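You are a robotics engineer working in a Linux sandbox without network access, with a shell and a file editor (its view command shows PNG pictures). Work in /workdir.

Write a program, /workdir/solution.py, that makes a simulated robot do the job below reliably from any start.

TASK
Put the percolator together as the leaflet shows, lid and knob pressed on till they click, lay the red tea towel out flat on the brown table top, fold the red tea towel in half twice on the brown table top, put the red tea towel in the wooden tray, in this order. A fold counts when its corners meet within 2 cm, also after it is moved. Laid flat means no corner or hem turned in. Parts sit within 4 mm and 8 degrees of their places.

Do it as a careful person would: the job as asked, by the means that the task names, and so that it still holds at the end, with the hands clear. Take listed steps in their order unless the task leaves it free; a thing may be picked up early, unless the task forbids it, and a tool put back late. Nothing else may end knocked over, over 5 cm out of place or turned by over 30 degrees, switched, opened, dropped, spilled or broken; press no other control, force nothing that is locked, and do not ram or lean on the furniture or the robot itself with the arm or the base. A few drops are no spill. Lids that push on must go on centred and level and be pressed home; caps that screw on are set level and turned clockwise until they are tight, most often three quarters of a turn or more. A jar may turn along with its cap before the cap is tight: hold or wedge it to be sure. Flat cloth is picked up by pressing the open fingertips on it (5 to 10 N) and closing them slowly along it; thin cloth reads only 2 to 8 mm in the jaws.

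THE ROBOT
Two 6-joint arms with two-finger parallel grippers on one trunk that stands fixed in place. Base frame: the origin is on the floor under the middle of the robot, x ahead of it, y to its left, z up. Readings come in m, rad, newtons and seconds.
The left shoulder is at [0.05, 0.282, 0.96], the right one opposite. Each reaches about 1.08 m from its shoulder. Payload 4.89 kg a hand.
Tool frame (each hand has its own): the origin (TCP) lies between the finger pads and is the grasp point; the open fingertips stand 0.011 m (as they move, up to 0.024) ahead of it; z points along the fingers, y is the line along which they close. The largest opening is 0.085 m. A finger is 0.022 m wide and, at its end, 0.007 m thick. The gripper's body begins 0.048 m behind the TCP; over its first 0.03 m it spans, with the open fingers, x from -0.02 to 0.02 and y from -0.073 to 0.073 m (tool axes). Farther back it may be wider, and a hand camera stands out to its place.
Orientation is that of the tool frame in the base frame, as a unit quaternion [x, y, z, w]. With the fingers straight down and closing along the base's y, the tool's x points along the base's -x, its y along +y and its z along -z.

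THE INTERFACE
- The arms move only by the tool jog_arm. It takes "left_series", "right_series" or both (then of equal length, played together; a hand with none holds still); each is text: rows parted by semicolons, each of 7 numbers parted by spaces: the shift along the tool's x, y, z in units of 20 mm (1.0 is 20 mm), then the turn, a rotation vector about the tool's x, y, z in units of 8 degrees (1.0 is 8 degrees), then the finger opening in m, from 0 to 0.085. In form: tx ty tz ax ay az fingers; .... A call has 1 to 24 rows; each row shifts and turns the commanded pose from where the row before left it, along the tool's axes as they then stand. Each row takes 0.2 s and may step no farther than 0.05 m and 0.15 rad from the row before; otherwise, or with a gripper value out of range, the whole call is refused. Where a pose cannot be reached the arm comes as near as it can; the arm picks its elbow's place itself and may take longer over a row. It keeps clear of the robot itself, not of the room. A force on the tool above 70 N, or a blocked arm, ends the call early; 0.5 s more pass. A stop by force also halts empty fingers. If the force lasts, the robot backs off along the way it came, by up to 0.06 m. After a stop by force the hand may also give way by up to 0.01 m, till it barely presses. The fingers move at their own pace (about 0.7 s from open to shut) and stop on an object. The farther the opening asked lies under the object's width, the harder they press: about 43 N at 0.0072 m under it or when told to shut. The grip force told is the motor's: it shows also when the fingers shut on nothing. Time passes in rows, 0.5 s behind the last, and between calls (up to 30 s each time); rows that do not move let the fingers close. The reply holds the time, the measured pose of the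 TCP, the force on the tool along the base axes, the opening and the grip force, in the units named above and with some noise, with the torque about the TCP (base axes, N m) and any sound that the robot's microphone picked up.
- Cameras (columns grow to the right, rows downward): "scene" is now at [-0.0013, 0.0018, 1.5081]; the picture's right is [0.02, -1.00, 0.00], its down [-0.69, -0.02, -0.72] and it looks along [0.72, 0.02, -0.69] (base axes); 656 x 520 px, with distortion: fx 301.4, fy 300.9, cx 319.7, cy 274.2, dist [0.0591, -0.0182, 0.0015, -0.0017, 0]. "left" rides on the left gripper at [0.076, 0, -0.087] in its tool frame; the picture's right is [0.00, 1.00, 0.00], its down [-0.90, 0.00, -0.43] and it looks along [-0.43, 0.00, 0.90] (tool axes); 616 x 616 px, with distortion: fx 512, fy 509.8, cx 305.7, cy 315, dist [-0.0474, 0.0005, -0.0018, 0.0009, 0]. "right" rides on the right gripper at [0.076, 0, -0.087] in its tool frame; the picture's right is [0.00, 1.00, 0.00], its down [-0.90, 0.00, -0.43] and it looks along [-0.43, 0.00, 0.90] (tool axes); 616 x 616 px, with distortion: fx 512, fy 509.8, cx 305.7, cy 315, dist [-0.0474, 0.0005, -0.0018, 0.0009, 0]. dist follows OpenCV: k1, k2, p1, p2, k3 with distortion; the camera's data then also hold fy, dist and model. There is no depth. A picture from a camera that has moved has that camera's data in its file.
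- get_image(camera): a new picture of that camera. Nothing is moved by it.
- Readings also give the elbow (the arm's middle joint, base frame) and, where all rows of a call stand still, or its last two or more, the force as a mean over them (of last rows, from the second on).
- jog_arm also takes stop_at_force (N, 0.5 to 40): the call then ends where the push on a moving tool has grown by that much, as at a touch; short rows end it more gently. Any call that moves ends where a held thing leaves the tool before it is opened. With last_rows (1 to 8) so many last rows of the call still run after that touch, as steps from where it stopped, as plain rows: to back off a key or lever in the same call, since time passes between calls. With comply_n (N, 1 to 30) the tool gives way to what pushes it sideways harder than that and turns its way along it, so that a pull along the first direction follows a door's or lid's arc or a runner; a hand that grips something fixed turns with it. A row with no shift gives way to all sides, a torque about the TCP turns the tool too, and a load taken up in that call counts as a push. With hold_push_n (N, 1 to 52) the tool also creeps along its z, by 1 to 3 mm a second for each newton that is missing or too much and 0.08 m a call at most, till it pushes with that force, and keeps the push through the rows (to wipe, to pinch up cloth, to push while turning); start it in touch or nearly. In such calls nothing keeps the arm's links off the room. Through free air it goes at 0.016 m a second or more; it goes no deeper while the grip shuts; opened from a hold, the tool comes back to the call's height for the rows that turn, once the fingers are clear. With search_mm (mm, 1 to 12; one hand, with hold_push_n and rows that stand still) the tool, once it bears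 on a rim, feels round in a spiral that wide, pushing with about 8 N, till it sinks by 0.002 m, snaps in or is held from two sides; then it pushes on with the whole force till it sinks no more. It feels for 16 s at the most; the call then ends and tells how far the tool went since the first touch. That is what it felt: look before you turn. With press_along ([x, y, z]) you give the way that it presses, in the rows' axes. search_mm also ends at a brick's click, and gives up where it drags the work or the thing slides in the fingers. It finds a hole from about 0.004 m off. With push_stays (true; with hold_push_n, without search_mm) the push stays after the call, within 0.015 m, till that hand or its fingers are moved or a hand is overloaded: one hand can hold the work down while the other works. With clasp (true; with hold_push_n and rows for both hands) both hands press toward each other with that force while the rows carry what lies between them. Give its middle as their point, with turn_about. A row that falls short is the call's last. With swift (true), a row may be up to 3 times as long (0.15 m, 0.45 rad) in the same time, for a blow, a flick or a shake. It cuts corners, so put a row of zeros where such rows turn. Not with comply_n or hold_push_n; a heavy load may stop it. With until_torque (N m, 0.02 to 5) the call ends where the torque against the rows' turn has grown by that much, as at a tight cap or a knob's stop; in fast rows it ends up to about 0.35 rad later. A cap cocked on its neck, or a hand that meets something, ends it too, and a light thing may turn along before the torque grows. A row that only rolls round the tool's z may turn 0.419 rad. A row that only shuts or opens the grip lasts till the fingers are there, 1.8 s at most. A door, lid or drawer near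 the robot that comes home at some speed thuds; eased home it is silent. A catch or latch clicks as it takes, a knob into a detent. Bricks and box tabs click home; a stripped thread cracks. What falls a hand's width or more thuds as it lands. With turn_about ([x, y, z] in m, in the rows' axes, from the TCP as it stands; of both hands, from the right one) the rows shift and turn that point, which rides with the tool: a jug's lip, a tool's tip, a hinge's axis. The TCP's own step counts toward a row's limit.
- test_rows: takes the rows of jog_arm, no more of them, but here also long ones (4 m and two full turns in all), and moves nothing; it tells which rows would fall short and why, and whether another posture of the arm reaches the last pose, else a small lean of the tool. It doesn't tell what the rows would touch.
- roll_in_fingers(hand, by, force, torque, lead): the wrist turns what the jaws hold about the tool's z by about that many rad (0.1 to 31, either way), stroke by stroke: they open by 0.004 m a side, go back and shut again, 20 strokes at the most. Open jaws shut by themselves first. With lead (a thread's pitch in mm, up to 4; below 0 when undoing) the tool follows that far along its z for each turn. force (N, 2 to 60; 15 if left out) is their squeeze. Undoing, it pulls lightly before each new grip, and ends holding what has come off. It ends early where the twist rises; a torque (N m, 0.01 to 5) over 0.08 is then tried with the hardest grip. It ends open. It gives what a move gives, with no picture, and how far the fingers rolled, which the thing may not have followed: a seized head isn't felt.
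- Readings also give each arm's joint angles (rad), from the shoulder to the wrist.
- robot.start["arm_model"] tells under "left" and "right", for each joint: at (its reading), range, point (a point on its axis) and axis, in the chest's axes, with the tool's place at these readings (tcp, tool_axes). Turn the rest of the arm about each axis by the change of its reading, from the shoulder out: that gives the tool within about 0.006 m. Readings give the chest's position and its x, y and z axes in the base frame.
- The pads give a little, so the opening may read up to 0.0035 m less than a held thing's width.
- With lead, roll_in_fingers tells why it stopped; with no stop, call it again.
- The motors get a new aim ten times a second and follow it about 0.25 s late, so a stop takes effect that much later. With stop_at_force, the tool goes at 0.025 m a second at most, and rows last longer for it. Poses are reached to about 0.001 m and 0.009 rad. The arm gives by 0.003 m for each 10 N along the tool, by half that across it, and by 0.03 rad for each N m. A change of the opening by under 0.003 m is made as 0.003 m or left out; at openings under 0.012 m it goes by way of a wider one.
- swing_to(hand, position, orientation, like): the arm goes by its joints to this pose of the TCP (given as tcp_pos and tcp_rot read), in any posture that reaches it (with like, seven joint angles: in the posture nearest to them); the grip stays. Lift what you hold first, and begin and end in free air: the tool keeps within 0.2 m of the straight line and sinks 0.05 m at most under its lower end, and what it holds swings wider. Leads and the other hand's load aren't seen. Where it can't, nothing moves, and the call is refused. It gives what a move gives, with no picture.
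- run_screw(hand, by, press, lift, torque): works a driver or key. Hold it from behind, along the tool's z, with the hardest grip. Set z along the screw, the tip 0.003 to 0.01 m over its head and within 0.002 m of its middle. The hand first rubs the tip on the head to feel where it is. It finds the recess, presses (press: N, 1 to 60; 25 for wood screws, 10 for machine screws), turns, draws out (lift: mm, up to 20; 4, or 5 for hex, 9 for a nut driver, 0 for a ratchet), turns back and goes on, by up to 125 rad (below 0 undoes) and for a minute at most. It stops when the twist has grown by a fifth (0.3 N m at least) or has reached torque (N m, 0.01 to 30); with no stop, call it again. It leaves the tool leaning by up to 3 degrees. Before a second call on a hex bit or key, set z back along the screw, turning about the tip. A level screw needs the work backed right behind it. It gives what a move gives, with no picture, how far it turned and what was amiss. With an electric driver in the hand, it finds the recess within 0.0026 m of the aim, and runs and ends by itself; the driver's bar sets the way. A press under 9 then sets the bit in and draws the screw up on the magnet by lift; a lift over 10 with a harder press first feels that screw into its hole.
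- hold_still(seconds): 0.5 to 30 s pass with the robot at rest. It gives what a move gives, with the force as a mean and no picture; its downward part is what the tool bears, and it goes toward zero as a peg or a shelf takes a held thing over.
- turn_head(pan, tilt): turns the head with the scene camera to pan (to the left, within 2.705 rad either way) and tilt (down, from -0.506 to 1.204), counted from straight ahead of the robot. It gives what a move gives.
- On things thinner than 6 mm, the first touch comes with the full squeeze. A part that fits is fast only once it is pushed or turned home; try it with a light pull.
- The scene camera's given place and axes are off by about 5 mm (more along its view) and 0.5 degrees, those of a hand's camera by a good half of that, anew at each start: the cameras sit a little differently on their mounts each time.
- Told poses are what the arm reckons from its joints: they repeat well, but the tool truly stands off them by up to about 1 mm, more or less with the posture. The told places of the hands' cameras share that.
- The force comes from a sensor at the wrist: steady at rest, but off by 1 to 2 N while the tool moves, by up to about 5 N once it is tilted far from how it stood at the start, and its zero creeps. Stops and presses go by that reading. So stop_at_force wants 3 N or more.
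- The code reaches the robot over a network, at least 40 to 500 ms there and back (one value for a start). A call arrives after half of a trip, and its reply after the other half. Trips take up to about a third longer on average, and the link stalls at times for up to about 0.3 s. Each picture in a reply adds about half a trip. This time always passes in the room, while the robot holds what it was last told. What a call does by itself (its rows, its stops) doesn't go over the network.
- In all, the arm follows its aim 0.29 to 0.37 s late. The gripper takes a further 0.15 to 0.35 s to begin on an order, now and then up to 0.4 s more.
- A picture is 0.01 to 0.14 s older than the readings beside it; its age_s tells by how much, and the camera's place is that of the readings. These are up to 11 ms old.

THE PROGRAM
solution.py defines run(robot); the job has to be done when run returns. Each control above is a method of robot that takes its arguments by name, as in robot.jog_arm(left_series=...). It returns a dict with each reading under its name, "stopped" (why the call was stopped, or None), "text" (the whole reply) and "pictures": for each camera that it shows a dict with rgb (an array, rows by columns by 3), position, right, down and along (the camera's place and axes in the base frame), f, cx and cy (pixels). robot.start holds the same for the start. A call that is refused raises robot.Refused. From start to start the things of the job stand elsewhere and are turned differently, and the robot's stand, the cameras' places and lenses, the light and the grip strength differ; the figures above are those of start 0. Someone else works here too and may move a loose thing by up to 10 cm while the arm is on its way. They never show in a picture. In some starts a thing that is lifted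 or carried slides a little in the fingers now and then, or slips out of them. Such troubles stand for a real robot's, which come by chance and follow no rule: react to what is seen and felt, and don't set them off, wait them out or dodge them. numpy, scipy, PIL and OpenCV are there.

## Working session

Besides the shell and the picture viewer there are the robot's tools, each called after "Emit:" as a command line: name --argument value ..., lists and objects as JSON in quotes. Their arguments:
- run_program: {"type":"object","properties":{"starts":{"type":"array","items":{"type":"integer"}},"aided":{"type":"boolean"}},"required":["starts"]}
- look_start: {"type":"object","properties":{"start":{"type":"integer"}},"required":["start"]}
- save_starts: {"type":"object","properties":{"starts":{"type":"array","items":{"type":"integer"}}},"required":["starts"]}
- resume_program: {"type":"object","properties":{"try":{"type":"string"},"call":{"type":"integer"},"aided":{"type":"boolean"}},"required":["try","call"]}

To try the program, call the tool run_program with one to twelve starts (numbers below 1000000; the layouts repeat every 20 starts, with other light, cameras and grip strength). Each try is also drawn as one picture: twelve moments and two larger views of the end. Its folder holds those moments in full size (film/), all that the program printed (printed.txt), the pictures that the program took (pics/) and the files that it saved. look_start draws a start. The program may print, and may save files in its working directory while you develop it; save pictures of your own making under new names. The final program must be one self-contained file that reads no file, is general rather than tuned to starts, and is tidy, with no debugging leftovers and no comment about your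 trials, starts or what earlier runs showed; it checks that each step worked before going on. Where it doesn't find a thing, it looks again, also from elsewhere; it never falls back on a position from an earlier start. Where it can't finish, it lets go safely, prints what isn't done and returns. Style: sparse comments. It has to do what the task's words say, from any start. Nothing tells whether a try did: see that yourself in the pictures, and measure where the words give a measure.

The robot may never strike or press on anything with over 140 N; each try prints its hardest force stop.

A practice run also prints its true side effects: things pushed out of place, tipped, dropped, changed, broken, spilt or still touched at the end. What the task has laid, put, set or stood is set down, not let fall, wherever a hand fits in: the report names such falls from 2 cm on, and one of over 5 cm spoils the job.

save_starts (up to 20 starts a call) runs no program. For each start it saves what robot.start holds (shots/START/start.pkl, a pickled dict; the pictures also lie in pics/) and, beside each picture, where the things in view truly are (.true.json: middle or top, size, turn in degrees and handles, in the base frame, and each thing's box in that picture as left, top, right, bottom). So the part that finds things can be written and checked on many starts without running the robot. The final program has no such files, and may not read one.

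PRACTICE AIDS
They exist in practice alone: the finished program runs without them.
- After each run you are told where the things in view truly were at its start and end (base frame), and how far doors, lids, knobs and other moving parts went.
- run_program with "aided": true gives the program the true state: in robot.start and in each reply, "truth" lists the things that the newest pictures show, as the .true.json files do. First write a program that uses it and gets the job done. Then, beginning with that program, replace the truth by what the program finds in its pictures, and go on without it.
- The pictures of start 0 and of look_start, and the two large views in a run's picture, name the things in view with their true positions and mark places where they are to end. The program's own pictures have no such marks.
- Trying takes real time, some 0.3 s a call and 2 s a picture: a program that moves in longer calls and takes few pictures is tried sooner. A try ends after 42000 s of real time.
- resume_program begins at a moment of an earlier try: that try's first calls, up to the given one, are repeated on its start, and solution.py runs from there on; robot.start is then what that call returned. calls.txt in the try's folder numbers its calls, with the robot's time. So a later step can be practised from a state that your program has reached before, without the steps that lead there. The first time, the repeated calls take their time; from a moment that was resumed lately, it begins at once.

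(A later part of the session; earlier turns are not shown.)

```bash
cd /workdir; cat src/e_pot.py
```

```text
# Putting the percolator together

# grip: the width held; opening: the jaws before and after; tips: the fingertips' height over the part's foot;
# entry, seat: the height of its foot over the table where it meets its place and where it is home
Job = namedtuple("Job", "shape grip opening tips entry seat clicks")
JOBS = [Job(STEM, 0.008, 0.03, 0.092, 0.012, 0.004, False), Job(BASKET, 0.014, 0.026, 0.0292, 0.120, 0.065, False),
        Job(DISC, 0.016, 0.034, 0.005, 0.120, 0.103, False), Job(LID, 0.018, 0.038, 0.0195, 0.125, 0.1186, True),
        Job(KNOB, 0.03, 0.048, 0.010, 0.1476, 0.137, True)]
LID_SEAT = JOBS[3].seat
LEAFLET_X = 1.06
TABLE_AND_LEAFLET = [(FRONT + 50, 0, 50, -0.008), (LEAFLET_X + 50, 0, 50, 0.3)]
# For righting a part: the tilt at which it lies or from which it settles upright, and its grips as (height on the axis, width, roll)
TIPPED = {STEM.name: (100, [(0.083, 0.008, 0), (0.035, 0.008, 0)]), BASKET.name: (90, [(0.021, 0.058, 0), (0.019, 0.038, 90)]),
          DISC.name: (50, [(-0.003, 0.06, 0)]), LID.name: (50, [(-0.006, 0.077, 0)]),
          KNOB.name: (90, [(0.016, 0.03, 0), (0.013, 0.026, 90)])}


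def hand_balls(width):
    """The hand as balls (x, y, z, radius) in the tool frame."""
    y, tip = width / 2, tip_ahead(width)
    half = [(x, y + 0.004, z, 0.006) for x in (-0.006, 0.006) for z in (tip - 0.006, tip - 0.018)]
    half += [(0, y + 0.006, tip - 0.035, 0.014), (0, y + 0.018, tip - 0.052, 0.018), (0, 0.053, -0.065, 0.02), (0, 0.02, -0.068, 0.022)]
    middle = [(0, 0, -0.11, 0.045), (0, 0, -0.16, 0.045), (0.045, 0, -0.1, 0.02), (0.08, 0.012, -0.095, 0.022), (0.08, -0.012, -0.095, 0.022)]
    return np.array(half + [(x, -y, z, r) for x, y, z, r in half] + middle)


def clearance(pos, R, width, posts, load=()):
    """The least gap between the hand, with the balls of its load, and upright posts (x, y, radius, height)."""
    balls, posts = np.vstack([hand_balls(width), *load]), np.array(posts)
    centres = (pos + balls[:, :3] @ R.T)[:, None]
    beside, above = norm(centres[..., :2] - posts[:, :2]) - posts[:, 2], centres[..., 2] - TABLE - posts[:, 3]
    return (np.hypot(np.maximum(beside, 0), np.maximum(above, 0)) - balls[:, 3:]).min()


def spout_heading(view, foot):
    red, yellow, light = balanced(view)
    dark = ((light < np.median(light) - 0.3) & (np.abs(red) < 0.2) & (np.abs(yellow) < 0.2)).astype(np.float32)
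    body = view.without(pot_hull(foot))
    angles = np.arange(0, 360, 2)
    score = 0
    for image, outline in ((painted(view, "blue"), [(0.062, 0.078), (0.068, 0.088), (0.074, 0.1), (0.078, 0.11)]),
                           (dark, [(-0.058, 0.11), (-0.07, 0.11), (-0.078, 0.1), (-0.078, 0.08), (-0.078, 0.06), (-0.068, 0.04)])):
        uv = view.project(np.stack([foot + np.c_[r * toward(angles), np.full(len(angles), h)] for r, h in outline], 1))
        score = score + ((sample(image, uv) - 0.3) * body.sees(uv)).mean(1)
    return angles[ndi.gaussian_filter1d(score, 2, mode="wrap").argmax()]


def right_edge(view):
    """Where the table ends on the right: the wood's grain runs along y, so the first sharp change along y is its edge."""
    ys = np.arange(-0.36, -0.66, -0.002)
    uv = view.project(np.stack([*np.meshgrid(np.arange(0.66, 0.92, 0.004), ys), np.full((len(ys), 65), TABLE)], -1))
    tone, seen = sample(view.tone, uv), view.sees(uv)
    both = seen[3:] & seen[:-3]
    share = (both & (norm(tone[3:] - tone[:-3]) > 0.5)).sum(1) / np.maximum(both.sum(1), 15)
    ends = np.flatnonzero((share > 0.7) | (both.sum(1) < 15))
    return ys[ends[0] if len(ends) else -1]


class Assembly:
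    def __init__(self, rig):
        self.rig, self.hand = rig, rig.right
        self.places, self.spout, self.stem_off, self.done = {}, 0.0, np.zeros(3), []
        self.taken_at, self.fallen = None, None

    def pot_posts(self):
        pot = self.places[POT.name][:2]
        return [(*pot, 0.05, 0.135), (*pot, 0.016, 0.165 if KNOB in self.done else 0.135)] + [
            (*(pot + r * toward(self.spout)), 0.014, 0.122) for r in (-0.078, -0.06, 0.06, 0.078)]

    def posts(self, without):
        return self.pot_posts() + [(*self.places[s.name][:2], s.radius, s.top) for s in PARTS if s is not without and s not in self.done]

    def travel(self, pos, R, width=None, height=0.2):
        hand = self.hand
        z = max(TABLE + height, min(hand.pos[2], pos[2]))
        hand.move((np.r_[hand.pos[:2], max(z, hand.pos[2])],), (np.r_[pos[:2], max(z, pos[2])], R, width), (pos,))

    def locate(self, view, shape, span=None):
        """Finds a thing on the table, anywhere or within span of its last place, and notes where it stands."""
        xs, ys = ((0.62, 1.05), (-0.6, 0.3)) if span is None else self.places[shape.name][:2, None] + [-span, span]
        lidded = shape is POT and LID in self.done
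        found = find_on_table(view, LID if lidded else shape, xs, ys, LID_SEAT * lidded)
        log("locate", shape.name, span, found.foot, round(found.share, 2))
        if found.share < (0.64 if span is None else 0.58):
            return None
        self.places[shape.name] = at(found.foot)
        if shape is POT and span is None:
            self.spout = spout_heading(view, at(found.foot))
        return found.foot - UP * LID_SEAT * lidded

    def look_past_pot(self):
        return self.hand.look().without(pot_hull(self.places[POT.name]))

    def lookouts(self, shape):
        """Views of the table from one place after another, first of where this thing was."""
        spots = [(0.7, -0.3, 0), (0.83, -0.3, 10), (0.82, -0.05, 10), (0.7, -0.04, 0), (0.7, 0.14, 0), (0.7, -0.46, 0),
                 (0.84, -0.46, 10), (0.76, -0.18, 5)]
        if shape.name in self.places:
            x, y = self.places[shape.name][:2]
            spots.insert(0, (np.clip(x - 0.03, 0.68, 0.84), y, 3))
        for x, y, lean in spots:
            self.travel(at((x, y), 0.31), tool(0, lean), OPEN if self.hand.asked > 0 else None)
            yield self.hand.look() if shape is POT else self.look_past_pot()

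    def find(self, *missing):
        for view in self.lookouts(missing[0]):
            missing = [shape for shape in missing if self.locate(view, shape) is None]
            if not missing:
                return
        raise Trouble("the %s was not found standing on the table" % missing[0].name)

    def examine(self, shape, foot, axis, heights):
        """Looks from two sides at a part that seems to lie about there, and notes how it lies; False if it isn't there."""
        hand, views, middle = self.hand, [], foot + axis * shape.top / 2
        in_pot = norm(foot[:2] - self.places[POT.name][:2]) < 0.01
        for side in (-1, 1):
            self.travel(*hand.leaning(middle + [-0.06, 0.055 * side, 0.19], tool()), OPEN)
            views.append(hand.look() if in_pot else self.look_past_pot())
        for look in [STEM_TOP] if in_pot and shape is STEM else looks_of(shape):
            found = find_fallen(views, look, *(foot[:2, None] + [-0.042, 0.042]), heights)
            log("examine", shape.name, found.foot, found.axis, round(np.degrees(np.arccos(found.axis[2]))), round(found.share, 2), TRUTH(shape))
            if found.share > look.least:
                break
        else:
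            return False
        if shape.name in MOUTHS:
            if found.axis[2] < 0.7 and not in_pot:
                ahead = unit(found.axis[:2] * np.sign(found.axis[:2] @ toward(hand.bearing(middle))))
                self.travel(*hand.leaning(at(middle[:2] - 0.11 * ahead, 0.2), tool(heading(ahead), 12)))
                views.append(self.look_past_pot())
            found = right_way_round(views[-1], shape, found)
        elif look is UPTURNED_DISC or look is UPTURNED_LID:
            found = other_end(shape, found)
        self.places[shape.name] = at(found.foot)
        self.fallen = found if in_pot or found.foot[2] > TABLE + 0.004 or found.axis[2] < 0.99 else None
        return True

    def trace(self, shape):
        """Looks over the table for a part that the fingers have missed or lost; True if it is there."""
        for view in self.lookouts(shape):
            guesses = [find_on_table(view, shape, (FRONT, LEAFLET_X), (-0.6, 0.3))] + [
                find_fallen([view], look, (FRONT, LEAFLET_X - 0.06), (-0.55, 0.12), (0, 0.004), self.posts(shape)) for look in looks_of(shape)]
            foot, axis, share = max(guesses, key=lambda guess: guess.share)
            log("fallen?", foot, axis, round(share, 2))
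            if share > 0.55 and self.examine(shape, foot, axis, (0, 0.02)):
                return True
        return False

    def lies_askew(self, job, felt_home):
        """Whether a part that isn't on the table lies in the pot, but not in its place."""
        shape, pot = job.shape, self.places[POT.name]
        self.travel(at(pot, 0.21), tool(self.hand.bearing(pot), 10), job.opening)
        if self.seated(job):
            return False
        if self.examine(shape, at(pot, job.seat), UP, (job.seat - 0.002, 0.01 if shape is STEM else 0.15)):
            return self.fallen.axis[2] < 0.99 or norm(self.fallen.foot - at(pot, job.seat)) > 0.006
        if not felt_home:
            raise Trouble("the %s was not found" % shape.name)
        return False

    def held_at(self, job, foot, R, axis=UP):
        return foot + axis * (job.tips + tip_drop(tipped_to(axis).T @ R, job.grip))

    def plan(self, job, foot, axis):
        """The tool's axes for taking the part and for setting it in the pot."""
        hand, pot = self.hand, self.places[POT.name]
        options = []
        for lean in (10, 18, 26, 34):
            for swing in (0, 20, -20, 40, -40, 60, -60, 80, -80, 100, -100):
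                R = tipped_to(axis) @ tool(hand.bearing(foot) + swing, lean)
                grasp = self.held_at(job, foot, R, axis)
                gap = min(clearance(grasp + axis * h, R, job.opening, self.posts(job.shape)) for h in (0, 0.03, 0.06))
                if gap > -0.01:
                    options.append((lean / 10 + abs(swing) / 50 + 400 * max(0, 0.015 - gap), lean, grasp, R))
        for _, lean, grasp, R in sorted(options, key=lambda o: o[0]):
            over = tool(hand.bearing(pot), lean)
            if hand.reaches((grasp, R), (grasp + UP * 0.17, R), (self.held_at(job, pot + UP * (max(job.entry, 0.125) + 0.05), over), over)):
                return R, over
        raise Trouble("the %s is out of reach" % job.shape.name)

    def take(self, job):
        """Grips the part; gives the axes to carry it with and its pose in the tool, or None."""
        hand, shape = self.hand, job.shape
        fallen, self.fallen = self.fallen, None
        foot, axis = fallen[:2] if fallen else (self.places[shape.name], UP)
        R, over = self.plan(job, foot, axis)
        self.travel(foot + axis * (shape.top + 0.045), R, job.opening)
        foot = foot if fallen else self.locate(hand.look(), shape, 0.02)
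        if foot is None:
            return None
        grasp = self.held_at(job, foot, R, axis)
        hand.settle(self.held_at(job._replace(tips=shape.top + 0.004, grip=job.opening), foot, R, axis), R)
        hand.feel(grasp)
        log("down", (hand.pos - grasp) * 1000, hand.force)
        if norm(hand.pos - grasp) < 0.003 and abs(hand.grip(0) - job.grip) < 0.005:
            self.taken_at = grasp, R
            return over, Pose(hand.R.T @ (foot - hand.pos), hand.R.T @ axis, 1.0)
        hand.grip(job.opening)
        return None

    def has_room(self, shape, pos, R, width):
        """Whether the hand can come to this pose from above and along its fingers, beside this part."""
        posts = self.posts(shape) + TABLE_AND_LEAFLET
        way = [(pos - back * R[:, 2], R) for back in (0, 0.02, 0.045)] + [(pos + UP * 0.05, R), (at(pos - 0.06 * R[:, 2], 0.25), R)]
        return all(clearance(*pose, width, posts) > 0.003 for pose in way) and self.hand.reaches(*way)

    def free_places(self, shape, tilt, yaws):
        """The feet and axes with which the part can rest at this tilt, the best first; a low hand needs the table's edge."""
        posts, found, best = np.array(self.posts(shape)), [], (FRONT + (0.05 + shape.top) * (tilt == 0), -0.27)
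        for spot, yaw in product(grid((FRONT + 0.07, FRONT + 0.22), (-0.42, -0.12), (TABLE, TABLE), 0.03), yaws):
            foot, axes = spot + UP * shape.radius * toward(tilt)[1], turn(UP, yaw) @ turn(Y, tilt)
            line = np.linspace(foot, foot + shape.top * axes[:, 2], 5)[:, :2]
            room = min((norm(line[:, None] - posts[:, :2]) - posts[:, 2]).min(), 0.09)
            if room > max(0.03, shape.radius + 0.001) and line[-1, 0] > FRONT + 0.03 and -0.45 < line[-1, 1] < -0.1:
                found.append((np.abs(line[-2] - best) @ (1, 0.5) - 4 * room, foot, axes))
        return [place[1:] for place in sorted(found, key=lambda place: place[0])[:40]]

    def grips_on(self, shape, fallen, grip, lean):
        """The poses in which the hand can take the fallen part at this lean to its axis, each with the part's axes."""
        height, width, roll = grip
        for flip, spin in product((0, 180), sorted(range(-168, 181, 12), key=abs)):
            own = turn(UP, heading(fallen.axis)) @ turn(Y, np.degrees(np.arccos(fallen.axis[2]))) @ turn(UP, spin)
            R = own @ tool(0, lean, roll + flip)
            grasp = fallen.foot + height * fallen.axis - R[:, 2] * (tip_ahead(width) - 0.008)
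            lift = max(0, TABLE + 0.001 + tip_drop(R, width + 0.006) - grasp[2])
            if abs(R[2, 1]) < 0.42 and lift < 0.01 and self.has_room(shape, grasp + UP * lift, R, width + 0.02):
                yield grasp + UP * lift, R, own

    def plan_righting(self, shape, fallen):
        """A grip on the fallen part and the pose that stands it on a free place, or else lays it there."""
        tilt, grips = TIPPED[shape.name]
        standing = self.free_places(shape, 0, (0, 30, -30))
        lying = self.free_places(shape, tilt, (0, 30, -30) if tilt < 90 else (180, 135, -135, 90, -90))
        ways = [(standing, grips[0], lean) for lean in (66, 55, 78)]
        leans = sorted(range(70, 161, 15), key=lambda lean: abs(lean - 95 + 30 * fallen.axis[2]))
        ways += [(lying, grip, lean) for grip in grips for lean in ([90] if grip[2] else leans)]
        for places, grip, lean in ways:
            for grasp, R, own in islice(self.grips_on(shape, fallen, grip, lean), 3):
                for foot, axes in places:
                    down, final = foot + axes @ own.T @ (grasp - fallen.foot), axes @ own.T @ R
                    if down[2] - tip_drop(final, grip[1]) > TABLE and self.has_room(shape, down, final, grip[1] + 0.02):
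                        return grip[1], (grasp, R), (down, final), foot
        raise Trouble("the fallen %s is out of reach" % shape.name)

    def carrying_height(self, shape, fallen, pos, R):
        """The least height at which the hand can bring the part that it has just taken over that pose."""
        hand, posts = self.hand, self.posts(shape) + TABLE_AND_LEAFLET
        load = [(*((fallen.foot + h * fallen.axis - hand.pos) @ hand.R), shape.radius) for h in np.linspace(0, shape.top, 4)]
        first, last = (np.r_[p[:2], hand.angles(p, axes)] for p, axes in ((hand.pos, hand.R), (pos, R)))
        for height in np.arange(max(hand.pos[2], pos[2]) - TABLE + 0.02, 0.24, 0.025):
            way = [(at(x, height), axes_of(x[2:])) for x in np.linspace(first, last, 14)]
            if all(clearance(*pose, hand.width, posts, load) > 0.012 for pose in way) and hand.reaches(*way):
                return height
        return 0.24

    def swing(self, pos, R, width, height=0.24):
        """Travels to a steeply leaning pose, waiting above it while the arm falls short; False if the fingers lose their load."""
        hand, least = self.hand, self.hand.width - 0.005 if width == 0 else -1
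        hand.move((at(hand.pos, max(hand.pos[2] - TABLE, height)),))
        for stop, tries in (((at(pos, height), R, width), 3), ((pos, R), 1)):
            if not any(hand.width < least or hand.move(stop) for _ in range(tries)) and hand.width > least:
                raise Trouble("the arm does not come round")
        return hand.width > least

    def turn_up(self, shape):
        """Takes a part that has tipped over a step toward standing."""
        hand, fallen, self.fallen = self.hand, self.fallen, None
        width, (grasp, R), (down, final), foot = self.plan_righting(shape, fallen)
        log("right", grasp, hand.angles(grasp, R), down, hand.angles(down, final), foot, final @ R.T @ fallen.axis)
        self.rig.left.move((at((0.55, 0.5), 0.38),))
        opening = min(width + 0.02, OPEN)
        self.swing(grasp - 0.045 * R[:, 2], R, opening)
        hand.settle(grasp - 0.03 * R[:, 2], R)
        hand.feel(grasp)
        log("down", (hand.pos - grasp) * 1000, hand.force)
        if abs(hand.grip(0) - width) < 0.005:
            SHOT("across", [hand])
            self.taken_at, over = (grasp, R), down + UP * 0.014
            log("height", self.carrying_height(shape, fallen, over, final))
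            if self.swing(over, final, 0, self.carrying_height(shape, fallen, over, final)):
                self.places[shape.name] = at(foot)
                SHOT("upright", [hand])
                hand.feel(down - UP * 0.008, 0.008)
                log("stood", (hand.pos - down) * 1000, hand.force, TRUTH(shape))
        hand.grip(opening)
        hand.shift(-0.045 * hand.R[:, 2], speed=0.08)

    def in_hand(self, view, shape, held):
        """The part's pose in the tool as the picture shows it, for it may have slid."""
        plain = shape._replace(rings=[(r, h, 0, part) for r, h, _, part in shape.rings])
        best = held._replace(share=0.5)
        for slant in (0, 5, -5, 11, -11):
            T = turn(Y, slant)
            feet = view.tool_pos + (T @ held.foot + grid((-0.006, 0.006), (0, 0), (-0.003, 0.009), 0.001)) @ view.tool_R.T
            found = best_fit(view, plain, feet, 0.002, axis=view.tool_R @ T @ held.axis, shift=0.002, lift=0.002, tilt=0.04)
            if found.share > best.share:
                best = Pose(view.tool_R.T @ (found.foot - view.tool_pos), view.tool_R.T @ found.axis, found.share)
            if best.share > 0.62:
                break
        log("held", (best.foot - held.foot) * 1000, np.degrees(best.axis - held.axis), round(best.share, 2))
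        return best

    def press(self, push):
        hand = self.hand
        self.rig.play({hand: [(hand.pos, hand.R, 0)] * 5}, hold_push_n=push, press_along=list(-hand.R[2]))
        log("press", push, hand.pos, hand.force, hand.width)

    def insert(self, job, R, held):
        """Brings the held part to its seat; False if it left the fingers on the way."""
        hand, shape = self.hand, job.shape
        for nudge in (0 * X, 0 * X, X, -X, Y, -Y):
            for _ in range(3):
                over = self.places[POT.name] + UP * (max(job.entry, 0.125) + 0.045) - R @ held.foot
                self.travel(over, R, height=over[2] - TABLE)
                if abs(hand.width - job.grip) > 0.005:
                    return False
                view = hand.look()
                held = self.in_hand(view, shape, held)
                view.hide(edges_of(shape, view.tool_pos + view.tool_R @ held.foot, view.tool_R @ held.axis, view.pos)[0], 3)
                pot = self.locate(view, POT, 0.012)
                if pot is not None:
                    break
                self.find(POT)
            else:
                raise Trouble("the pot was not found")
            upright = Rot.align_vectors([UP], [R @ held.axis])[0].as_matrix() @ R
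            base = pot + 0.002 * nudge + self.stem_off * (shape in (BASKET, DISC)) - upright @ held.foot
            hand.settle(base + UP * (job.entry + 0.005), upright)
            rest, snaps = hand.force[2], self.rig.snaps
            if hand.feel(base + UP * max(job.entry - 0.006, job.seat - 0.004), 0.01) and job.entry - job.seat > 0.003:
                hand.feel(base + UP * (job.seat - 0.005), 0.02)
            log("in", (hand.pos - base) * 1000, hand.force)
            if abs(hand.width - job.grip) > 0.005:
                return False
            if job.clicks:
                self.press(20)
            if self.rig.snaps > snaps or hand.pos[2] - base[2] < job.seat + (0.004 if job.clicks else 0.008):
                for push in (35, 46) * job.clicks:
                    if self.rig.snaps == snaps:
                        self.press(push)
                hand.bear(rest + 1)
                hand.grip(job.grip + 0.008)
                hand.move((at(hand.pos, max(0.125, job.seat + shape.top) + 0.06),))
                if job.clicks and self.rig.snaps == snaps:
                    self.push_home(job)
                return True
            hand.bear(rest)
        raise Trouble("the %s would not go into its place" % shape.name)

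    def push_home(self, job):
        """Presses on the part's top with the shut fingers."""
        hand, pot = self.hand, self.places[POT.name]
        R = tool(hand.bearing(pot), 10)
        top = at(pot, job.seat + job.shape.top + tip_drop(R, 0)) - R[:, 2] * [1, 1, 0] * tip_ahead(0)
        hand.move((top + UP * 0.015, R, 0))
        rest = hand.force[2]
        hand.feel(top - UP * 0.005)
        self.press(52)
        hand.bear(rest)
        hand.move((hand.pos + UP * 0.04, None, job.opening))

    def seated(self, job):
        """Looks whether the part sits in its place."""
        view, shape = self.hand.look(), job.shape
        pot = self.places[POT.name]
        if not job.clicks:
            pot = fit_shape(view, POT, pot, lift=0.002).foot
        found = best_fit(view, shape, grid(*(pot[:2, None] + [-0.005, 0.005]), [pot[2] + job.seat] * 2, 0.0007), 0.002, lift=0.001)
        off = (found.foot - pot) * [1, 1, 0]
        log("seated", (found.foot - pot) * 1000, round(found.share, 2), TRUTH(shape))
        if shape in (STEM, BASKET) and found.share > 0.45:
            self.stem_off = off
        return found.share > (0.35 if shape is STEM else 0.5) and norm(off) < 0.005

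    def fit(self, job):
        self.fallen = None
        for _ in range(12):
            felt_home = False
            if self.fallen and self.fallen.axis[2] < 0.8:
                self.turn_up(job.shape)
            else:
                taken = self.take(job)
                felt_home = taken and self.insert(job, *taken)
                if felt_home and self.seated(job):
                    return
            self.hand.move((at(self.hand.pos, 0.22), None, job.opening))
            if not self.trace(job.shape) and not self.lies_askew(job, felt_home):
                return self.push_home(job) if job.clicks else None
        raise Trouble("the %s is not in its place" % job.shape.name)

    def put_down(self):
        """Sets a part that is still in the hand back where it was taken."""
        hand = self.hand
        if hand.asked == 0 and hand.width > 0.004:
            if self.taken_at:
                grasp, R = self.taken_at
                self.travel(grasp + UP * 0.03, R, height=0.3)
                hand.feel(grasp - UP * 0.01)
            hand.grip(min(hand.width + 0.012, OPEN))
            hand.shift(UP * 0.06, speed=0.08)

    def run(self):
        self.find(POT, *PARTS)
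        for job in JOBS:
            log("==", job.shape.name)
            self.fit(job)
            self.done.append(job.shape)
        self.taken_at = None

    def slide(self, goal):
        """Leads the finished percolator over the table by its knob, with a light pull that also tries the knob and the lid."""
        hand, job = self.hand, JOBS[-1]
        for _ in range(4):
            pot = self.places[POT.name]
            R = next((R for R in (tool(hand.bearing(pot), lean) for lean in (10, 18, 26))
                      if hand.reaches((at(pot, 0.24), R), (at(goal, 0.24), R))), tool(hand.bearing(pot), 34))
            self.travel(at(pot, 0.215), R, job.opening, 0.215)
            pot = self.locate(hand.look(), POT, 0.02)
            if pot is None:
                self.find(POT)
                continue
            grasp = self.held_at(job, pot + UP * job.seat, R)
            hand.settle(grasp + UP * 0.022, R)
            hand.feel(grasp)
            rest = hand.force[2]
            fast = abs(hand.grip(0) - job.grip) < 0.005 and hand.bear(rest - 2.5)
            log("pull", fast, hand.force, (hand.pos - grasp) * 1000)
            if fast:
                hand.shift(at(goal) - at(pot), speed=0.07)
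                self.places[POT.name] = at(pot + hand.pos - grasp)
                log("slid", hand.force, (hand.pos - grasp) * 1000)
            else:
                hand.feel(grasp - UP * 0.003)
            hand.bear(rest + 1)
            hand.grip(job.opening)
            hand.move((at(hand.pos, 0.215),))
            if not fast:
                self.push_home(job)
            elif self.locate(hand.look(), POT, 0.01) is not None and self.seated(job) and norm(self.places[POT.name] - at(goal)) < 0.015:
                return
        raise Trouble("the percolator's lid and knob don't hold")

    def make_room(self):
        """Sets the percolator aside; gives the place where it stood."""
        home = self.places[POT.name]
        self.travel(at((0.74, -0.46), 0.31), tool(), OPEN)
        edge = right_edge(self.hand.look())
        log("edge", edge)
        self.slide((min(home[0], 0.85), min(home[1], max(edge + 0.075, -0.46))))
        return home
```

```bash
cd /workdir; cat src/h_job.py src/z_run.py; cat dev/inv4.py dev/dbg.py
```

```text
# Spreading, folding and putting away the towel

AWAY, BACK, LEFT = X[:2], -X[:2], Y[:2]
PATIENCE = 2000
Corner = namedtuple("Corner", "side at out lift")


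def sidelong(y, yaw, camera_side):
    """The pose with the shut fingertips one over the other at the table's edge."""
    R = tool(yaw, 72, -90 * camera_side)
    return at((FRONT - 0.003 - 0.011 * abs(toward(yaw)[1]), y), 0.004) - R[:, 2] * tip_ahead(0), R


class Towel(ClothHands):
    def __init__(self, rig, posts):
        super().__init__(rig, posts)
        self.hem_side, self.doubted, self.depth = {}, [], 0
        self.laid_flat, self.ironed, self.smoothed, self.poor_lays, self.short_lays = False, False, False, 0, 0

    def at_corner(self, hand, tip, other):
        """A pinch across that hem of the corner which runs most nearly toward the other place."""
        for hem in sorted(tip.edges, key=lambda edge: edge @ (tip.at - other)):
            inward = left_of(hem) * np.sign(left_of(hem) @ (tip.edges[0] + tip.edges[1]))
            along = 0.02 + 0.04 / np.tan(np.radians(np.clip(tip.angle, 45, 90)))
            pinch = self.aim(hand, tip.at + along * hem + (INSET + SPAN) * inward, SPAN / 2 * inward, (-hem, hem))
            if pinch:
                self.hem_side[hand] = np.sign(pinch.R[:2, 0] @ hem)
                return pinch

    def worth(self, tip):
        return tip.score - 0.5 * sum(norm(tip.at - place) < 0.06 for place in self.doubted)

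    def take(self, pinches, sight):
        if not self.pinch(pinches, sight, 10):
            self.doubted += [p.spot - 2 * p.sweep for hand, p in pinches.items() if hand not in self.holders]
            self.let_go([hand for hand in pinches if len(pinches) == 2 or hand not in self.holders])
            raise Again("the pinch took nothing")

    def trail(self):
        """Hangs the towel from one hand and draws it down to that hand's side, so that the farthest corner trails."""
        hand = self.holders[0]
        lo, hi = self.room(0.85)
        first, last = (max(lo, -0.25), min(hi - 0.01, 0.2))[::hand.side]
        self.fly({})
        rise, top = (hand.leaning(at(xy, height), tool()) for xy, height in (((0.78, (hand.pos[1] + first) / 2), 0.34), ((0.76, first), 0.49)))
        self.carry({hand: [hand.leaning(hand.pos + UP * 0.06, hand.R), rise, top]})
        self.rig.wait()
        SCENE("hung", [hand])
        self.carry({hand: [hand.leaning(at((0.765, first + 0.12 * (last - first)), 0.42), tool()),
                           (at((0.75, last - 0.04 * hand.side), 0.08), tool()), (at((0.745, last), 0.045),)]}, speed=0.15)
        self.centre, self.doubted, self.laid_flat = np.array([0.77, (first + last) / 2]), [], False
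        self.poor_lays = self.short_lays = 0

    def drag(self, sight):
        """Takes the heap where it lies thick and hangs it out."""
        depth = cv2.distanceTransform(sight.mask.astype(np.uint8), cv2.DIST_L2, 3)
        spots = on_plan(np.argwhere(depth > min(0.6 * depth.max(), 28))[::60, ::-1])
        for spot in sorted(spots, key=lambda p: 0.2 * sum(norm(p - q) < 0.04 for q in self.doubted) - norm(p - sight.centre)):
            for hand in sorted(self.hands, key=lambda h: -h.side * spot[1]):
                p = self.aim(hand, spot, np.zeros(2), [-toward(hand.bearing(spot))], 0.06)
                if p:
                    self.doubted.append(spot)
                    self.fly({hand: (on_tips(spot, p.R, 0.07, p.span), p.R, p.span)})
                    hand.feel(on_tips(spot, p.R, 0, p.span), force=6)
                    hand.grip(0)
                    SHOT("heap", [hand])
                    if hand.width > HOLDS:
                        self.holders = [hand]
                        self.trail()
                    return self.let_go([hand])
        raise Trouble("the towel is out of reach")

    def hang_wide(self, x, way, run, height, lean):
        """Hangs the towel taut between the hands; gives the ends and the tools' axes for its lay, and its span."""
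        lo, hi = self.room()
        middle, gap = min(max(0, lo + 0.2), hi - 0.2), min(norm(self.rig.left.pos - self.rig.right.pos) - 0.01, 0.32)
        upright = {hand: facing((0, -hand.side * self.hem_side[hand])) for hand in self.hands}
        self.hang({hand: np.array([x, middle + hand.side * gap / 2]) for hand in self.hands}, upright, way, run, height, lean)
        gap = self.stretch()
        self.centre, self.ironed, self.smoothed = np.array([0.77, middle]), False, False
        return {hand: np.array([x, middle + hand.side * min(gap, 0.4) / 2]) for hand in self.hands}, upright, gap

    def lay_away(self):
        """Draws the towel up over the table's edge, so that its free corners come to lie flat and near."""
        left, right = self.hands
        ends, upright, gap = self.hang_wide(0.895, AWAY, 0.335, 0.29, 0)
        thicker = max(self.hands, key=lambda hand: hand.width)
        # A hem that stays short is held double at one end.
        self.short_lays = self.short_lays + 1 if gap < 0.35 else 0
        log("short", self.short_lays, [round(hand.width * 1000, 1) for hand in self.hands])
        if gap < 0.25 or self.short_lays > 3:
            self.let_go(self.holders[:1] if gap < 0.25 else [thicker])
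            return self.trail()
        for hand, end in ends.items():
            R = trailing(upright[hand], AWAY, -20)
            while abs(end[1]) > 0.1 and clearance(on_tips(end, R, 0.02), R, 0.035, self.obstacles()) < 0.012:
                end[1] -= 0.005 * hand.side
        self.sweep(ends, upright, AWAY, [(0.325, 0.12, 10), (0.25, 0.055, 10), (0.045, 0.04, 0), (0, 0.02, -20)])
        mask, redness = cloth_mask(*plan_of(self.rig.scene()))
        covered = mask[on_plan_box((0.69, ends[right][1] + 0.01), (0.83, ends[left][1] - 0.01))].mean()
        upper = on_plan_box((0.75, ends[right][1] + 0.07), (0.88, ends[left][1] - 0.07))
        weave = weave_of(slope_of(redness)[upper][cv2.erode(mask.astype(np.uint8), disk(4))[upper] > 0])
        log("covered", round(covered, 2), np.round(weave, 2), TRUTH("red tea towel"))
        self.doubted, self.laid_flat = [end + AWAY * 0.02 for end in ends.values()], False
        self.poor_lays = self.poor_lays + 1 if covered < 0.4 else 0
        if gap < 0.395 and covered > 0.6:
            loose = self.hands
        elif self.poor_lays and thicker.width > 0.0037:
            loose = [thicker]
        elif self.poor_lays > 1:
            loose = self.holders[:1]
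        else:
            # Held by a diagonal, it lies double: the hand that stays is the one to which the upper layer's long hem runs.
            loose = [left if weave.imag < 0 else right]
        self.let_go(loose, AWAY)
        if self.poor_lays > 1:
            self.trail()

    def lay_flat(self):
        ends, upright, _ = self.hang_wide(0.7, BACK, 0.24, 0.26, 30)
        self.sweep(ends, upright, BACK, [(0.22, 0.225, 30), (0.03, 0.045, 0), (0, 0.028, -20)])
        self.sweep(ends, upright, BACK, [(0, 0.004, -20)], 0.05)
        self.stroke_off(ends, upright, BACK)
        self.doubted, self.laid_flat = [end + BACK * 0.045 for end in ends.values()], True

    def take_hem(self, sight):
        """Takes a towel that lies mostly open by the better of its long hems, and lays it anew; False if it can't."""
        tips = four_corners(sight)
        if not tips:
            return False
        near, far = tips[:2], tips[2:]
        if share_shown(sight) > 0.93:
            self.doubted = []
        clean = not self.laid_flat and min(map(self.worth, near)) > -0.15 and norm(near[0].at - near[1].at) > LENGTH - 0.045
        # Laid away by its near hem it is turned over, so that what was tucked under comes to lie on top.
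        for pair in (near, far) if clean or self.ironed else sorted((near, far), key=lambda pair: -min(map(self.worth, pair))):
            pinches = {hand: self.at_corner(hand, tip, other.at) for hand, tip, other in zip(self.hands, pair, pair[::-1])}
            if all(pinches.values()):
                log("== hem", pair is near, clean, [(t.at, round(t.score, 2)) for t in tips])
                self.take(pinches, sight)
                self.lay_flat() if clean and pair is near else self.lay_away()
                return True
        return False

    def iron_corners(self, sight):
        """Strokes out the corners that are turned in, once after each lay; False if there is nothing to stroke."""
        corners = [] if self.ironed else turned_in(sight, self.laid_flat or share_shown(sight) > 0.94)
        for edge, out in corners:
            self.ironed = True
            self.iron(edge, out)
        return bool(corners)

    def raised(self, sight):
        """Looks how high each corner of the spread towel stands."""
        tips, corners = four_corners(sight), []
        left = unit(tips[0].at - tips[1].at)
        tray = np.array([at(corner, height) for corner in corners_of(self.tray, 0.006) for height in (0, 0.036)])
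        for hand, steep in [(hand, hand.look()) for hand in self.hands]:
            R = tool(heading(left * hand.side), 22)
            self.fly({hand: (at(sight.centre - 0.02 * hand.side * left, 0.24) - R @ MOUNT_AT, R, OPEN)})
            views = steep.without(tray), hand.look().without(tray)
            for tip, near in zip(tips[hand.side < 0::2], (1, -1)):
                out = unit(hand.side * left + near * left_of(left))
                corners.append(Corner(hand.side, tip.at, out, lift_of(views, tip.at, out)))
        log("raised", [round(c[3] * 1000, 1) for c in corners], TRUTH("red tea towel"))
        return corners

    def smooth(self, corners, sight):
        """Strokes out the corners that stand up, or lays the towel anew if that was in vain."""
        if self.smoothed:
            return self.take_hem(sight) or self.drag(sight)
        self.smoothed = self.ironed = True
        for corner in corners:
            if corner.lift >= 0.011:
                self.iron(corner.at, corner.out)

    def take_first(self, sight):
        for tip in sorted(sight.tips, key=self.worth, reverse=True):
            for hand in sorted(self.hands, key=lambda h: -h.side * tip.at[1]):
                pinch = self.worth(tip) > -0.1 and self.at_corner(hand, tip, tip.at - Y[:2] * hand.side)
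                if pinch:
                    log("== first", tip.at)
                    self.take({hand: pinch}, sight)
                    self.trail()
                    return True
        return False

    def take_second(self, sight):
        """Takes a corner with the free hand, if it can the one at the other end of the long hem."""
        hand, held = self.free[0], self.holders[0].pos[:2]
        blunt = blunt_tip(sight, LEFT * hand.side + BACK * 1.6 * (held[0] > 0.82))
        tips = [tip for tip in sight.tips + [blunt] if (tip.at - held)[1] * hand.side > 0.2]
        farthest = norm(points_of(sight.mask) - held).max()

        def worth(tip):
            return self.worth(tip) + 0.4 * (0.28 < norm(tip.at - held) < farthest - 0.025) - 0.6 * (norm(tip.at - held) < 0.27)

        for tip in sorted(tips, key=worth, reverse=True):
            pinch = worth(tip) > -0.6 and self.at_corner(hand, tip, held)
            if pinch:
                log("== second", tip.at, round(tip.score, 2), round(norm(tip.at - held), 3), round(farthest, 3))
                self.take({hand: pinch}, sight)
                self.lay_away()
                return True
        return False

    def recover(self):
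        """Brings the towel down if a hand holds it in the air."""
        if len(self.holders) == 2:
            self.let_go(self.holders[:1])
        if self.holders and self.holders[0].pos[2] > TABLE + 0.07:
            self.trail()

    def spread(self):
        """Takes the towel by one corner after another till it lies flat; gives what shows of it then, and the side that lies flatter."""
        while self.rig.reply["time"] < PATIENCE:
            with suppress(Again):
                self.recover()
                sight = self.survey()
                if self.holders:
                    if not self.take_second(sight):
                        self.let_go(self.holders)
                elif lies_flat(sight):
                    corners = self.raised(sight)
                    highest = max(corners, key=lambda corner: corner.lift)
                    if highest.lift < (0.019 if self.smoothed else 0.011):
                        return sight, -highest.side if highest.lift > 0.006 else 1
                    self.smooth(corners, sight)
                elif not (self.iron_corners(sight) or self.take_hem(sight) or self.take_first(sight)):
                    self.drag(sight)
        raise Trouble("the towel does not lie flat")

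    def pinch_up(self, pinches, sight):
        if not all(pinches.values()):
            raise Again("the towel is out of reach")
        for push in (7, 10, 10):
            if self.pinch({hand: p for hand, p in pinches.items() if hand not in self.holders}, sight, push):
                return
        raise Again("the pinch took nothing")

    def lane(self):
        """The y along which the towel is folded."""
        return min(-0.02, self.room(0.9)[1] - 0.17)

    def fold_across(self, sight, under):
        """Lifts the towel by the middles of its long hems and draws the hanging halves up over the table's edge, that side's half under."""
        near, far = midline(sight.mask)
        line, drop = unit(far - near), LENGTH / 2 - SPAN / 2
        self.pinch_up({hand: self.aim(hand, spot, np.zeros(2), [-line], leans=leans) for hand, spot, leans
                       in zip(self.hands[::under], (near + 0.026 * line, far - 0.026 * line), ([25], [0, 10, 20, 25]))}, sight)
        ridge = np.array([FRONT + 0.025 + drop, self.lane() + 0.04 * (under < 0)])
        ends = {hand: ridge + hand.side * LEFT * (norm(far - near) / 2 - 0.026) for hand in self.hands}
        upright = {hand: turn(UP, -90 * under - heading(line)) @ hand.R for hand in self.hands}
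        self.hang(ends, upright, AWAY, drop + 0.067, drop + 0.035, 15)
        self.sweep(ends, upright, AWAY, [(drop + 0.06, 0.08, 25), (drop - 0.02, 0.035, 25), (0.05, 0.018, 15), (0, 0.008, 10)], 0.1)
        self.let_go(self.hands, AWAY, 0.024)
        self.centre = ridge - AWAY * drop / 2

    def steer(self, sight, first, last, push=4):
        """Presses the open fingertips on the towel at one place and yaw, and leads it along to another."""
        hand, (start, yaw), (end, final) = self.rig.left, first, last
        shares = np.r_[[0] * 5, np.linspace(0, 1, 4 + int(max(norm(end - start) / 0.007, abs(final - yaw) / 4))), 1]
        poses = [(start + (end - start) * s, tool(yaw + (final - yaw) * s)) for s in shares]
        with suppress(Again):
            self.come_down({hand: Pinch(start, np.zeros(2), tool(yaw), 0.075, 0)}, sight)
            self.rig.play({hand: [(on_tips(xy, R, 0.007, 0.075), R, 0.075) for xy, R in poses]}, hold_push_n=push)
            SHOT("stroked", [hand])
            hand.shift(UP * 0.05, speed=0.08)
            self.centre = sight.centre + end - start
        return self.survey()

    def swivel(self, sight, way):
        """Turns the folded towel to the left or right till its longer sides point away from the robot."""
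        for _ in range(4):
            shape = oblong(sight.mask)
            angle = way * ((45 - way * heading(shape.along)) % 180 - 45)
            log("swivel?", angle)
            if abs(angle) < 12:
                return sight
            goal = np.array([FRONT + 0.03 + shape.length / 2, self.lane()])
            sight = self.steer(sight, (sight.centre, -angle / 2), (goal, angle / 2), 8)
        raise Again("the towel does not come round")

    def check_fold(self, sight, length, width):
        if not is_folded(sight, length, width):
            raise Again("the fold is not true")
        self.depth = max(norm(np.subtract(*midline(sight.mask))), length)
        return sight

    def tug(self, sight, overhang):
        """Draws the folded towel along till it lies square and stands out over the table's edge; gives what shows of it then."""
        for _ in range(4):
            near, far = midline(sight.mask)
            line = unit(far - near)
            edge, goal = far - self.depth * line, FRONT - overhang
            log("edge?", edge, heading(line))
            if abs(edge[0] - goal) < 0.004 and abs(heading(line)) < 2.5 and abs(edge[1] - self.lane()) < 0.03:
                return sight
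            ahead = max(0.052, FRONT + 0.02 - edge[0]) if goal < edge[0] else self.depth - 0.04
            last = np.array([goal + ahead - 0.002 * (goal < edge[0]), self.lane()])
            sight = self.steer(sight, (edge + ahead * line, heading(line)), (last, 0))
        raise Again("the towel does not come along")

    def take_edge(self, places):
        """Takes all the layers by their faces where they stand out over the table's edge; the lower fingers rise along its front."""
        rows = {}
        for hand, (y, yaw, camera_side) in places.items():
            (pos, R), ahead = sidelong(y, yaw, camera_side), flat3(toward(yaw))
            rows[hand] = [(pos + 0.9 * ahead * (tip_ahead(0) - tip_ahead(w) + 0.15 * w) - UP * 0.07 * w, R, w) for w in np.linspace(OPEN, 0, 10)]
        self.fly({hand: (path[0][0] + [-0.05, 0, 0.06], *path[0][1:]) for hand, path in rows.items()})
        self.rig.glide({hand: [(path[0][0] - X * 0.05,)] for hand, path in rows.items()}, speed=0.1)
        self.rig.glide({hand: [path[0]] for hand, path in rows.items()}, speed=0.025, ease=0, stop_at_force=4)
        SHOT("round", rows)
        self.rig.play(rows)
        self.rig.play({hand: path[-1:] for hand, path in rows.items()})
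        SHOT("gripped", rows)
        self.holders = list(rows)
        if min(hand.width for hand in rows) < HOLDS:
            self.let_go(self.holders, width=0.02)
            raise Again("the edge was missed")

    def fold_over(self, sight):
        """Takes the doubled towel by its near corners, draws it closer, and turns them over onto the far ones."""
        near, far = midline(sight.mask)
        line = unit(far - near)
        left, (middle, half) = left_of(line), span_at(sight.mask, near, line, 0.015)
        self.take_edge({hand: (middle[1] + hand.side * (half - 0.024), heading(line) - 22 * hand.side, hand.side) for hand in self.hands})
        pull = line * (FRONT + 0.032 + self.depth / 2 - far[0])
        self.lead({hand: [(hand.pos + [*pull, 0.014], turn(Y, 12) @ hand.R)] for hand in self.hands}, 0.08)
        SCENE("drawn", self.hands)
        routes = {hand: [] for hand in self.hands}
        for hand in self.hands:
            tips = (hand.pos + hand.R[:, 2] * tip_ahead(0))[:2]
            radius = (far + pull - tips) @ line - self.depth / 2
            for angle in range(15, 181, 15):
                (across, up), share = toward(angle), angle / 180
                R = turn(flat3(left), 95 * toward(angle / 2)[1]) @ hand.R
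                place = at(tips + line * (radius * (1 - across) - 0.026 * share ** 1.5), 0.014 + 0.62 * radius * up + 0.014 * share)
                routes[hand].append((place - R[:, 2] * tip_ahead(0), R))
        self.lead(routes, 0.08)
        self.rig.wait()
        guesses = {hand: middle + far - near + pull + hand.side * half * left for hand in self.hands}
        errors = {hand: corner_near(hand.look(), guess, line, hand.side * left) - guess for hand, guess in guesses.items()}
        log("turned", [(hand.pos, round(hand.width * 1000, 1)) for hand in self.hands], TRUTH("red tea towel"), list(guesses.values()), list(errors.values()))
        aside = left * (errors[self.rig.left] @ left + 0.003)
        self.lead({hand: [(hand.pos + [*(aside + line * (error @ line + 0.022)), -0.012],)] for hand, error in errors.items()}, 0.03)
        self.let_go(self.hands, -line, 0.026)
        self.centre = np.array([FRONT + 0.1, middle[1]])

    def stow(self, sight):
        """Takes the folded towel where its four corners meet, and lays it in the tray along its diagonal."""
        hand, slant = self.rig.left, 33
        middle, half = span_at(sight.mask, midline(sight.mask)[0], AWAY, 0.02)
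        self.take_edge({hand: (middle[1] + half - 0.026, -slant, -1)})
        way = toward(180 - slant)
        hanging = facing(left_of(way))
        self.carry({hand: [(hand.pos + [0.005, 0, 0.04],), (hand.pos + [0.07, -0.04, 0.17], trailing(hanging, way, 55)),
                           (hand.pos + [0.12, -0.06, 0.26], trailing(hanging, way, 35))]}, speed=0.1)
        SCENE("raised", [hand])
        for _ in range(3):
            along = self.tray.along * np.sign(self.tray.along[0])
            way = toward(heading(along) + 180 - slant)
            ends, upright = {hand: self.tray.centre - 0.077 * along + 0.045 * left_of(along)}, {hand: facing(left_of(way))}
            self.hang(ends, upright, way, 0.225, 0.27, 35)
            if not self.tray_has_moved():
                break
        self.sweep(ends, upright, way, [(0.225, 0.22, 35), (0.165, 0.16, 35), (0.075, 0.11, 35)], 0.08)
        SCENE("drawn", [hand])
        self.sweep(ends, upright, way, [(0.025, 0.055, 35), (0, 0.024, 35)], 0.08)
        self.let_go([hand], width=0.016)
        self.centre = self.tray.centre

    def is_stowed(self):
        sight = see_towel([self.find_tray()], 0.012)
        if sight is None:
            return False
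        points = points_of(sight.mask) - self.tray.centre
        reach = np.abs(points @ np.array([self.tray.along, left_of(self.tray.along)]).T).max(0)
        log("stowed?", reach)
        return is_folded(sight, LENGTH / 2, WIDTH / 2, 0.008) and (reach < np.array(TRAY) / 2 + 0.005).all()

    def put_down(self):
        self.recover()
        self.let_go(self.holders)

    def run(self):
        for _ in range(4):
            with suppress(Again):
                self.put_down()
                self.find_tray()
                self.fold_across(*self.spread())
                self.fold_over(self.tug(self.check_fold(self.swivel(self.survey(), -1), WIDTH, LENGTH / 2), 0.024))
                sight = self.tug(self.check_fold(self.swivel(self.survey(), 1), LENGTH / 2, WIDTH / 2), 0.03)
                self.find_tray()
                self.stow(sight)
                if self.is_stowed():
                    return
        raise Trouble("the towel does not lie folded in the tray")


def run(robot):
    rig = Rig(robot)
    worker = percolator = Assembly(rig)
    undone = ["the percolator is put together", "the towel lies folded in the tray", "the percolator is back in its place"]
    try:
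        percolator.run()
        home = percolator.make_room()
        log("STATE", percolator.places[POT.name].tolist(), percolator.spout)
        undone.pop(0)
        worker = Towel(rig, percolator.pot_posts())
        worker.run()
        undone.pop(0)
        worker.fly({})
        worker = percolator
        percolator.slide(home)
        print("Done.")
    except (Trouble, Again, robot.Refused) as why:
        print("Stopped: %s. Not done: %s." % (why, "; ".join(undone)))
        with suppress(Trouble, Again, robot.Refused):
            worker.put_down()
    with suppress(robot.Refused):
        rig.glide({hand: [hand.leaning(at(hand.pos, max(hand.pos[2] - TABLE, 0.3)), hand.R)] for hand in (rig.left, rig.right)})

# dev only: turn the disc and the lid over, then let the program fit them
def run(robot):
    rig = Rig(Spy(robot)); a = Assembly(rig); h = rig.right; seen = []
    try:
        a.find(POT, *PARTS)
        for job in JOBS[:4]:
            shape = job.shape
            if shape in (DISC, LID) and a.trace(shape):
                real = TIPPED[shape.name]; TIPPED[shape.name] = (45, [(-0.0025, job.grip, 0)])
                fp = a.free_places; a.free_places = lambda s, t, y: fp(s, t, y)[int(rig.reply['time'] * 10) % 12:] if t else []
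                log('EMULATE')
                try:
                    a.fallen = Pose(a.places[shape.name] + UP * shape.top, unit([0.001, 0, -1]), 1); a.turn_up(shape)
                    h.grip(OPEN); h.shift(-0.03 * h.R[:, 2], speed=0.08); h.move((at(h.pos, 0.22),))
                except Trouble as why: log('EMU STOP', why)
                TIPPED[shape.name] = real; a.free_places = fp
                rig.scene(); log('INVERTED', shape.name, TRUTH(shape)); seen.append((TRUTH(shape) or {}).get('tilt'))
            a.fit(job); a.done.append(shape); log('FITTED', shape.name, TRUTH(shape))
        print('Done.', seen)
    except Cap: print('CAP', seen)
    except Trouble as why:
        print('Stopped', shape.name, repr(why), seen); log('STOP', repr(why))


np.set_printoptions(precision=4, suppress=True, linewidth=200)
_log = open('log.txt', 'w')
_state = {}
def log(*a): print('%5.1f' % _state.get('time', 0), *a, file=_log, flush=True)
_N={'pot':'percolator pot','pump stem':'pump stem','basket':'grounds basket','spreader disc':'spreader disc','lid':'percolator lid','knob':'lid knob'}
def TRUTH(s):
    t=_state.get('truth',{}).get(_N.get(getattr(s,'name',None),s))
    return t and {k:t[k] for k in(('own_corners','lies_open','top_z') if 'own_corners' in t else ('centre','tilt','foot_top_z')) if k in t}
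CAP=9e9
class Cap(Exception): pass
class Spy:
    def __init__(s, robot): s._r=robot; s.start=robot.start; s.Refused=robot.Refused; s.n=0
    def __getattr__(s, k):
        f=getattr(s._r,k)
        def g(**kw):
            if _state.get('time',0)>CAP: raise Cap()
            r=f(**kw); s.n+=1
            if 'time' in r: _state['time']=r['time']
            for t in r.get('truth') or []: _state.setdefault('truth',{})[t['name']]=t
            if k=='get_image': log('  pic',s.n,kw['camera'])
            else:
                ex=[l[:160] for l in r['text'].split('\n') if l and not l.startswith(('stops so far','left_','right_','time','chest','head','left joints','right joints'))]
                if ex: log('  !!',s.n,ex)
            return r
        return g
def SHOT(what, hands):
    for h in hands: h.look()
    log(what, [(h.pos, round(h.width * 1000, 1), h.force.round(0)) for h in hands], TRUTH("red tea towel"), MEET())
def SCENE(what, hands):
    hands=list(hands); hands[0].rig.scene()
    log(what, [(h.pos, round(h.width * 1000, 1)) for h in hands], TRUTH("red tea towel"), MEET())
def MEET():
    t=TRUTH("red tea towel")
    if not t: return ''
    k=np.array(t['own_corners']); d=norm(k[:,None]-k)[np.triu_indices(4,1)]
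    return 'MEET %s'%np.sort(d*1000).round().astype(int) if d.min()<0.04 else ''
def SPANS(sight):
    near, far = midline(sight.mask); line = unit(far - near); side = left_of(line); mid = (near + far) / 2
    w = [2 * span_at(sight.mask, p, line, a)[1] for p, a in ((near, 0.025), (mid, 0), (far, -0.025))]
    d = [2 * span_at(sight.mask, mid, side, a)[1] for a in (w[1] / 2 - 0.028, 0, 0.028 - w[1] / 2)]
    return 'W', np.round(np.array(w) * 1000), 'D', np.round(np.array(d) * 1000)
if 'Again' in globals(): Again.__init__=lambda s,*a:(log('AGAIN',*a),Exception.__init__(s,*a))[1]
```

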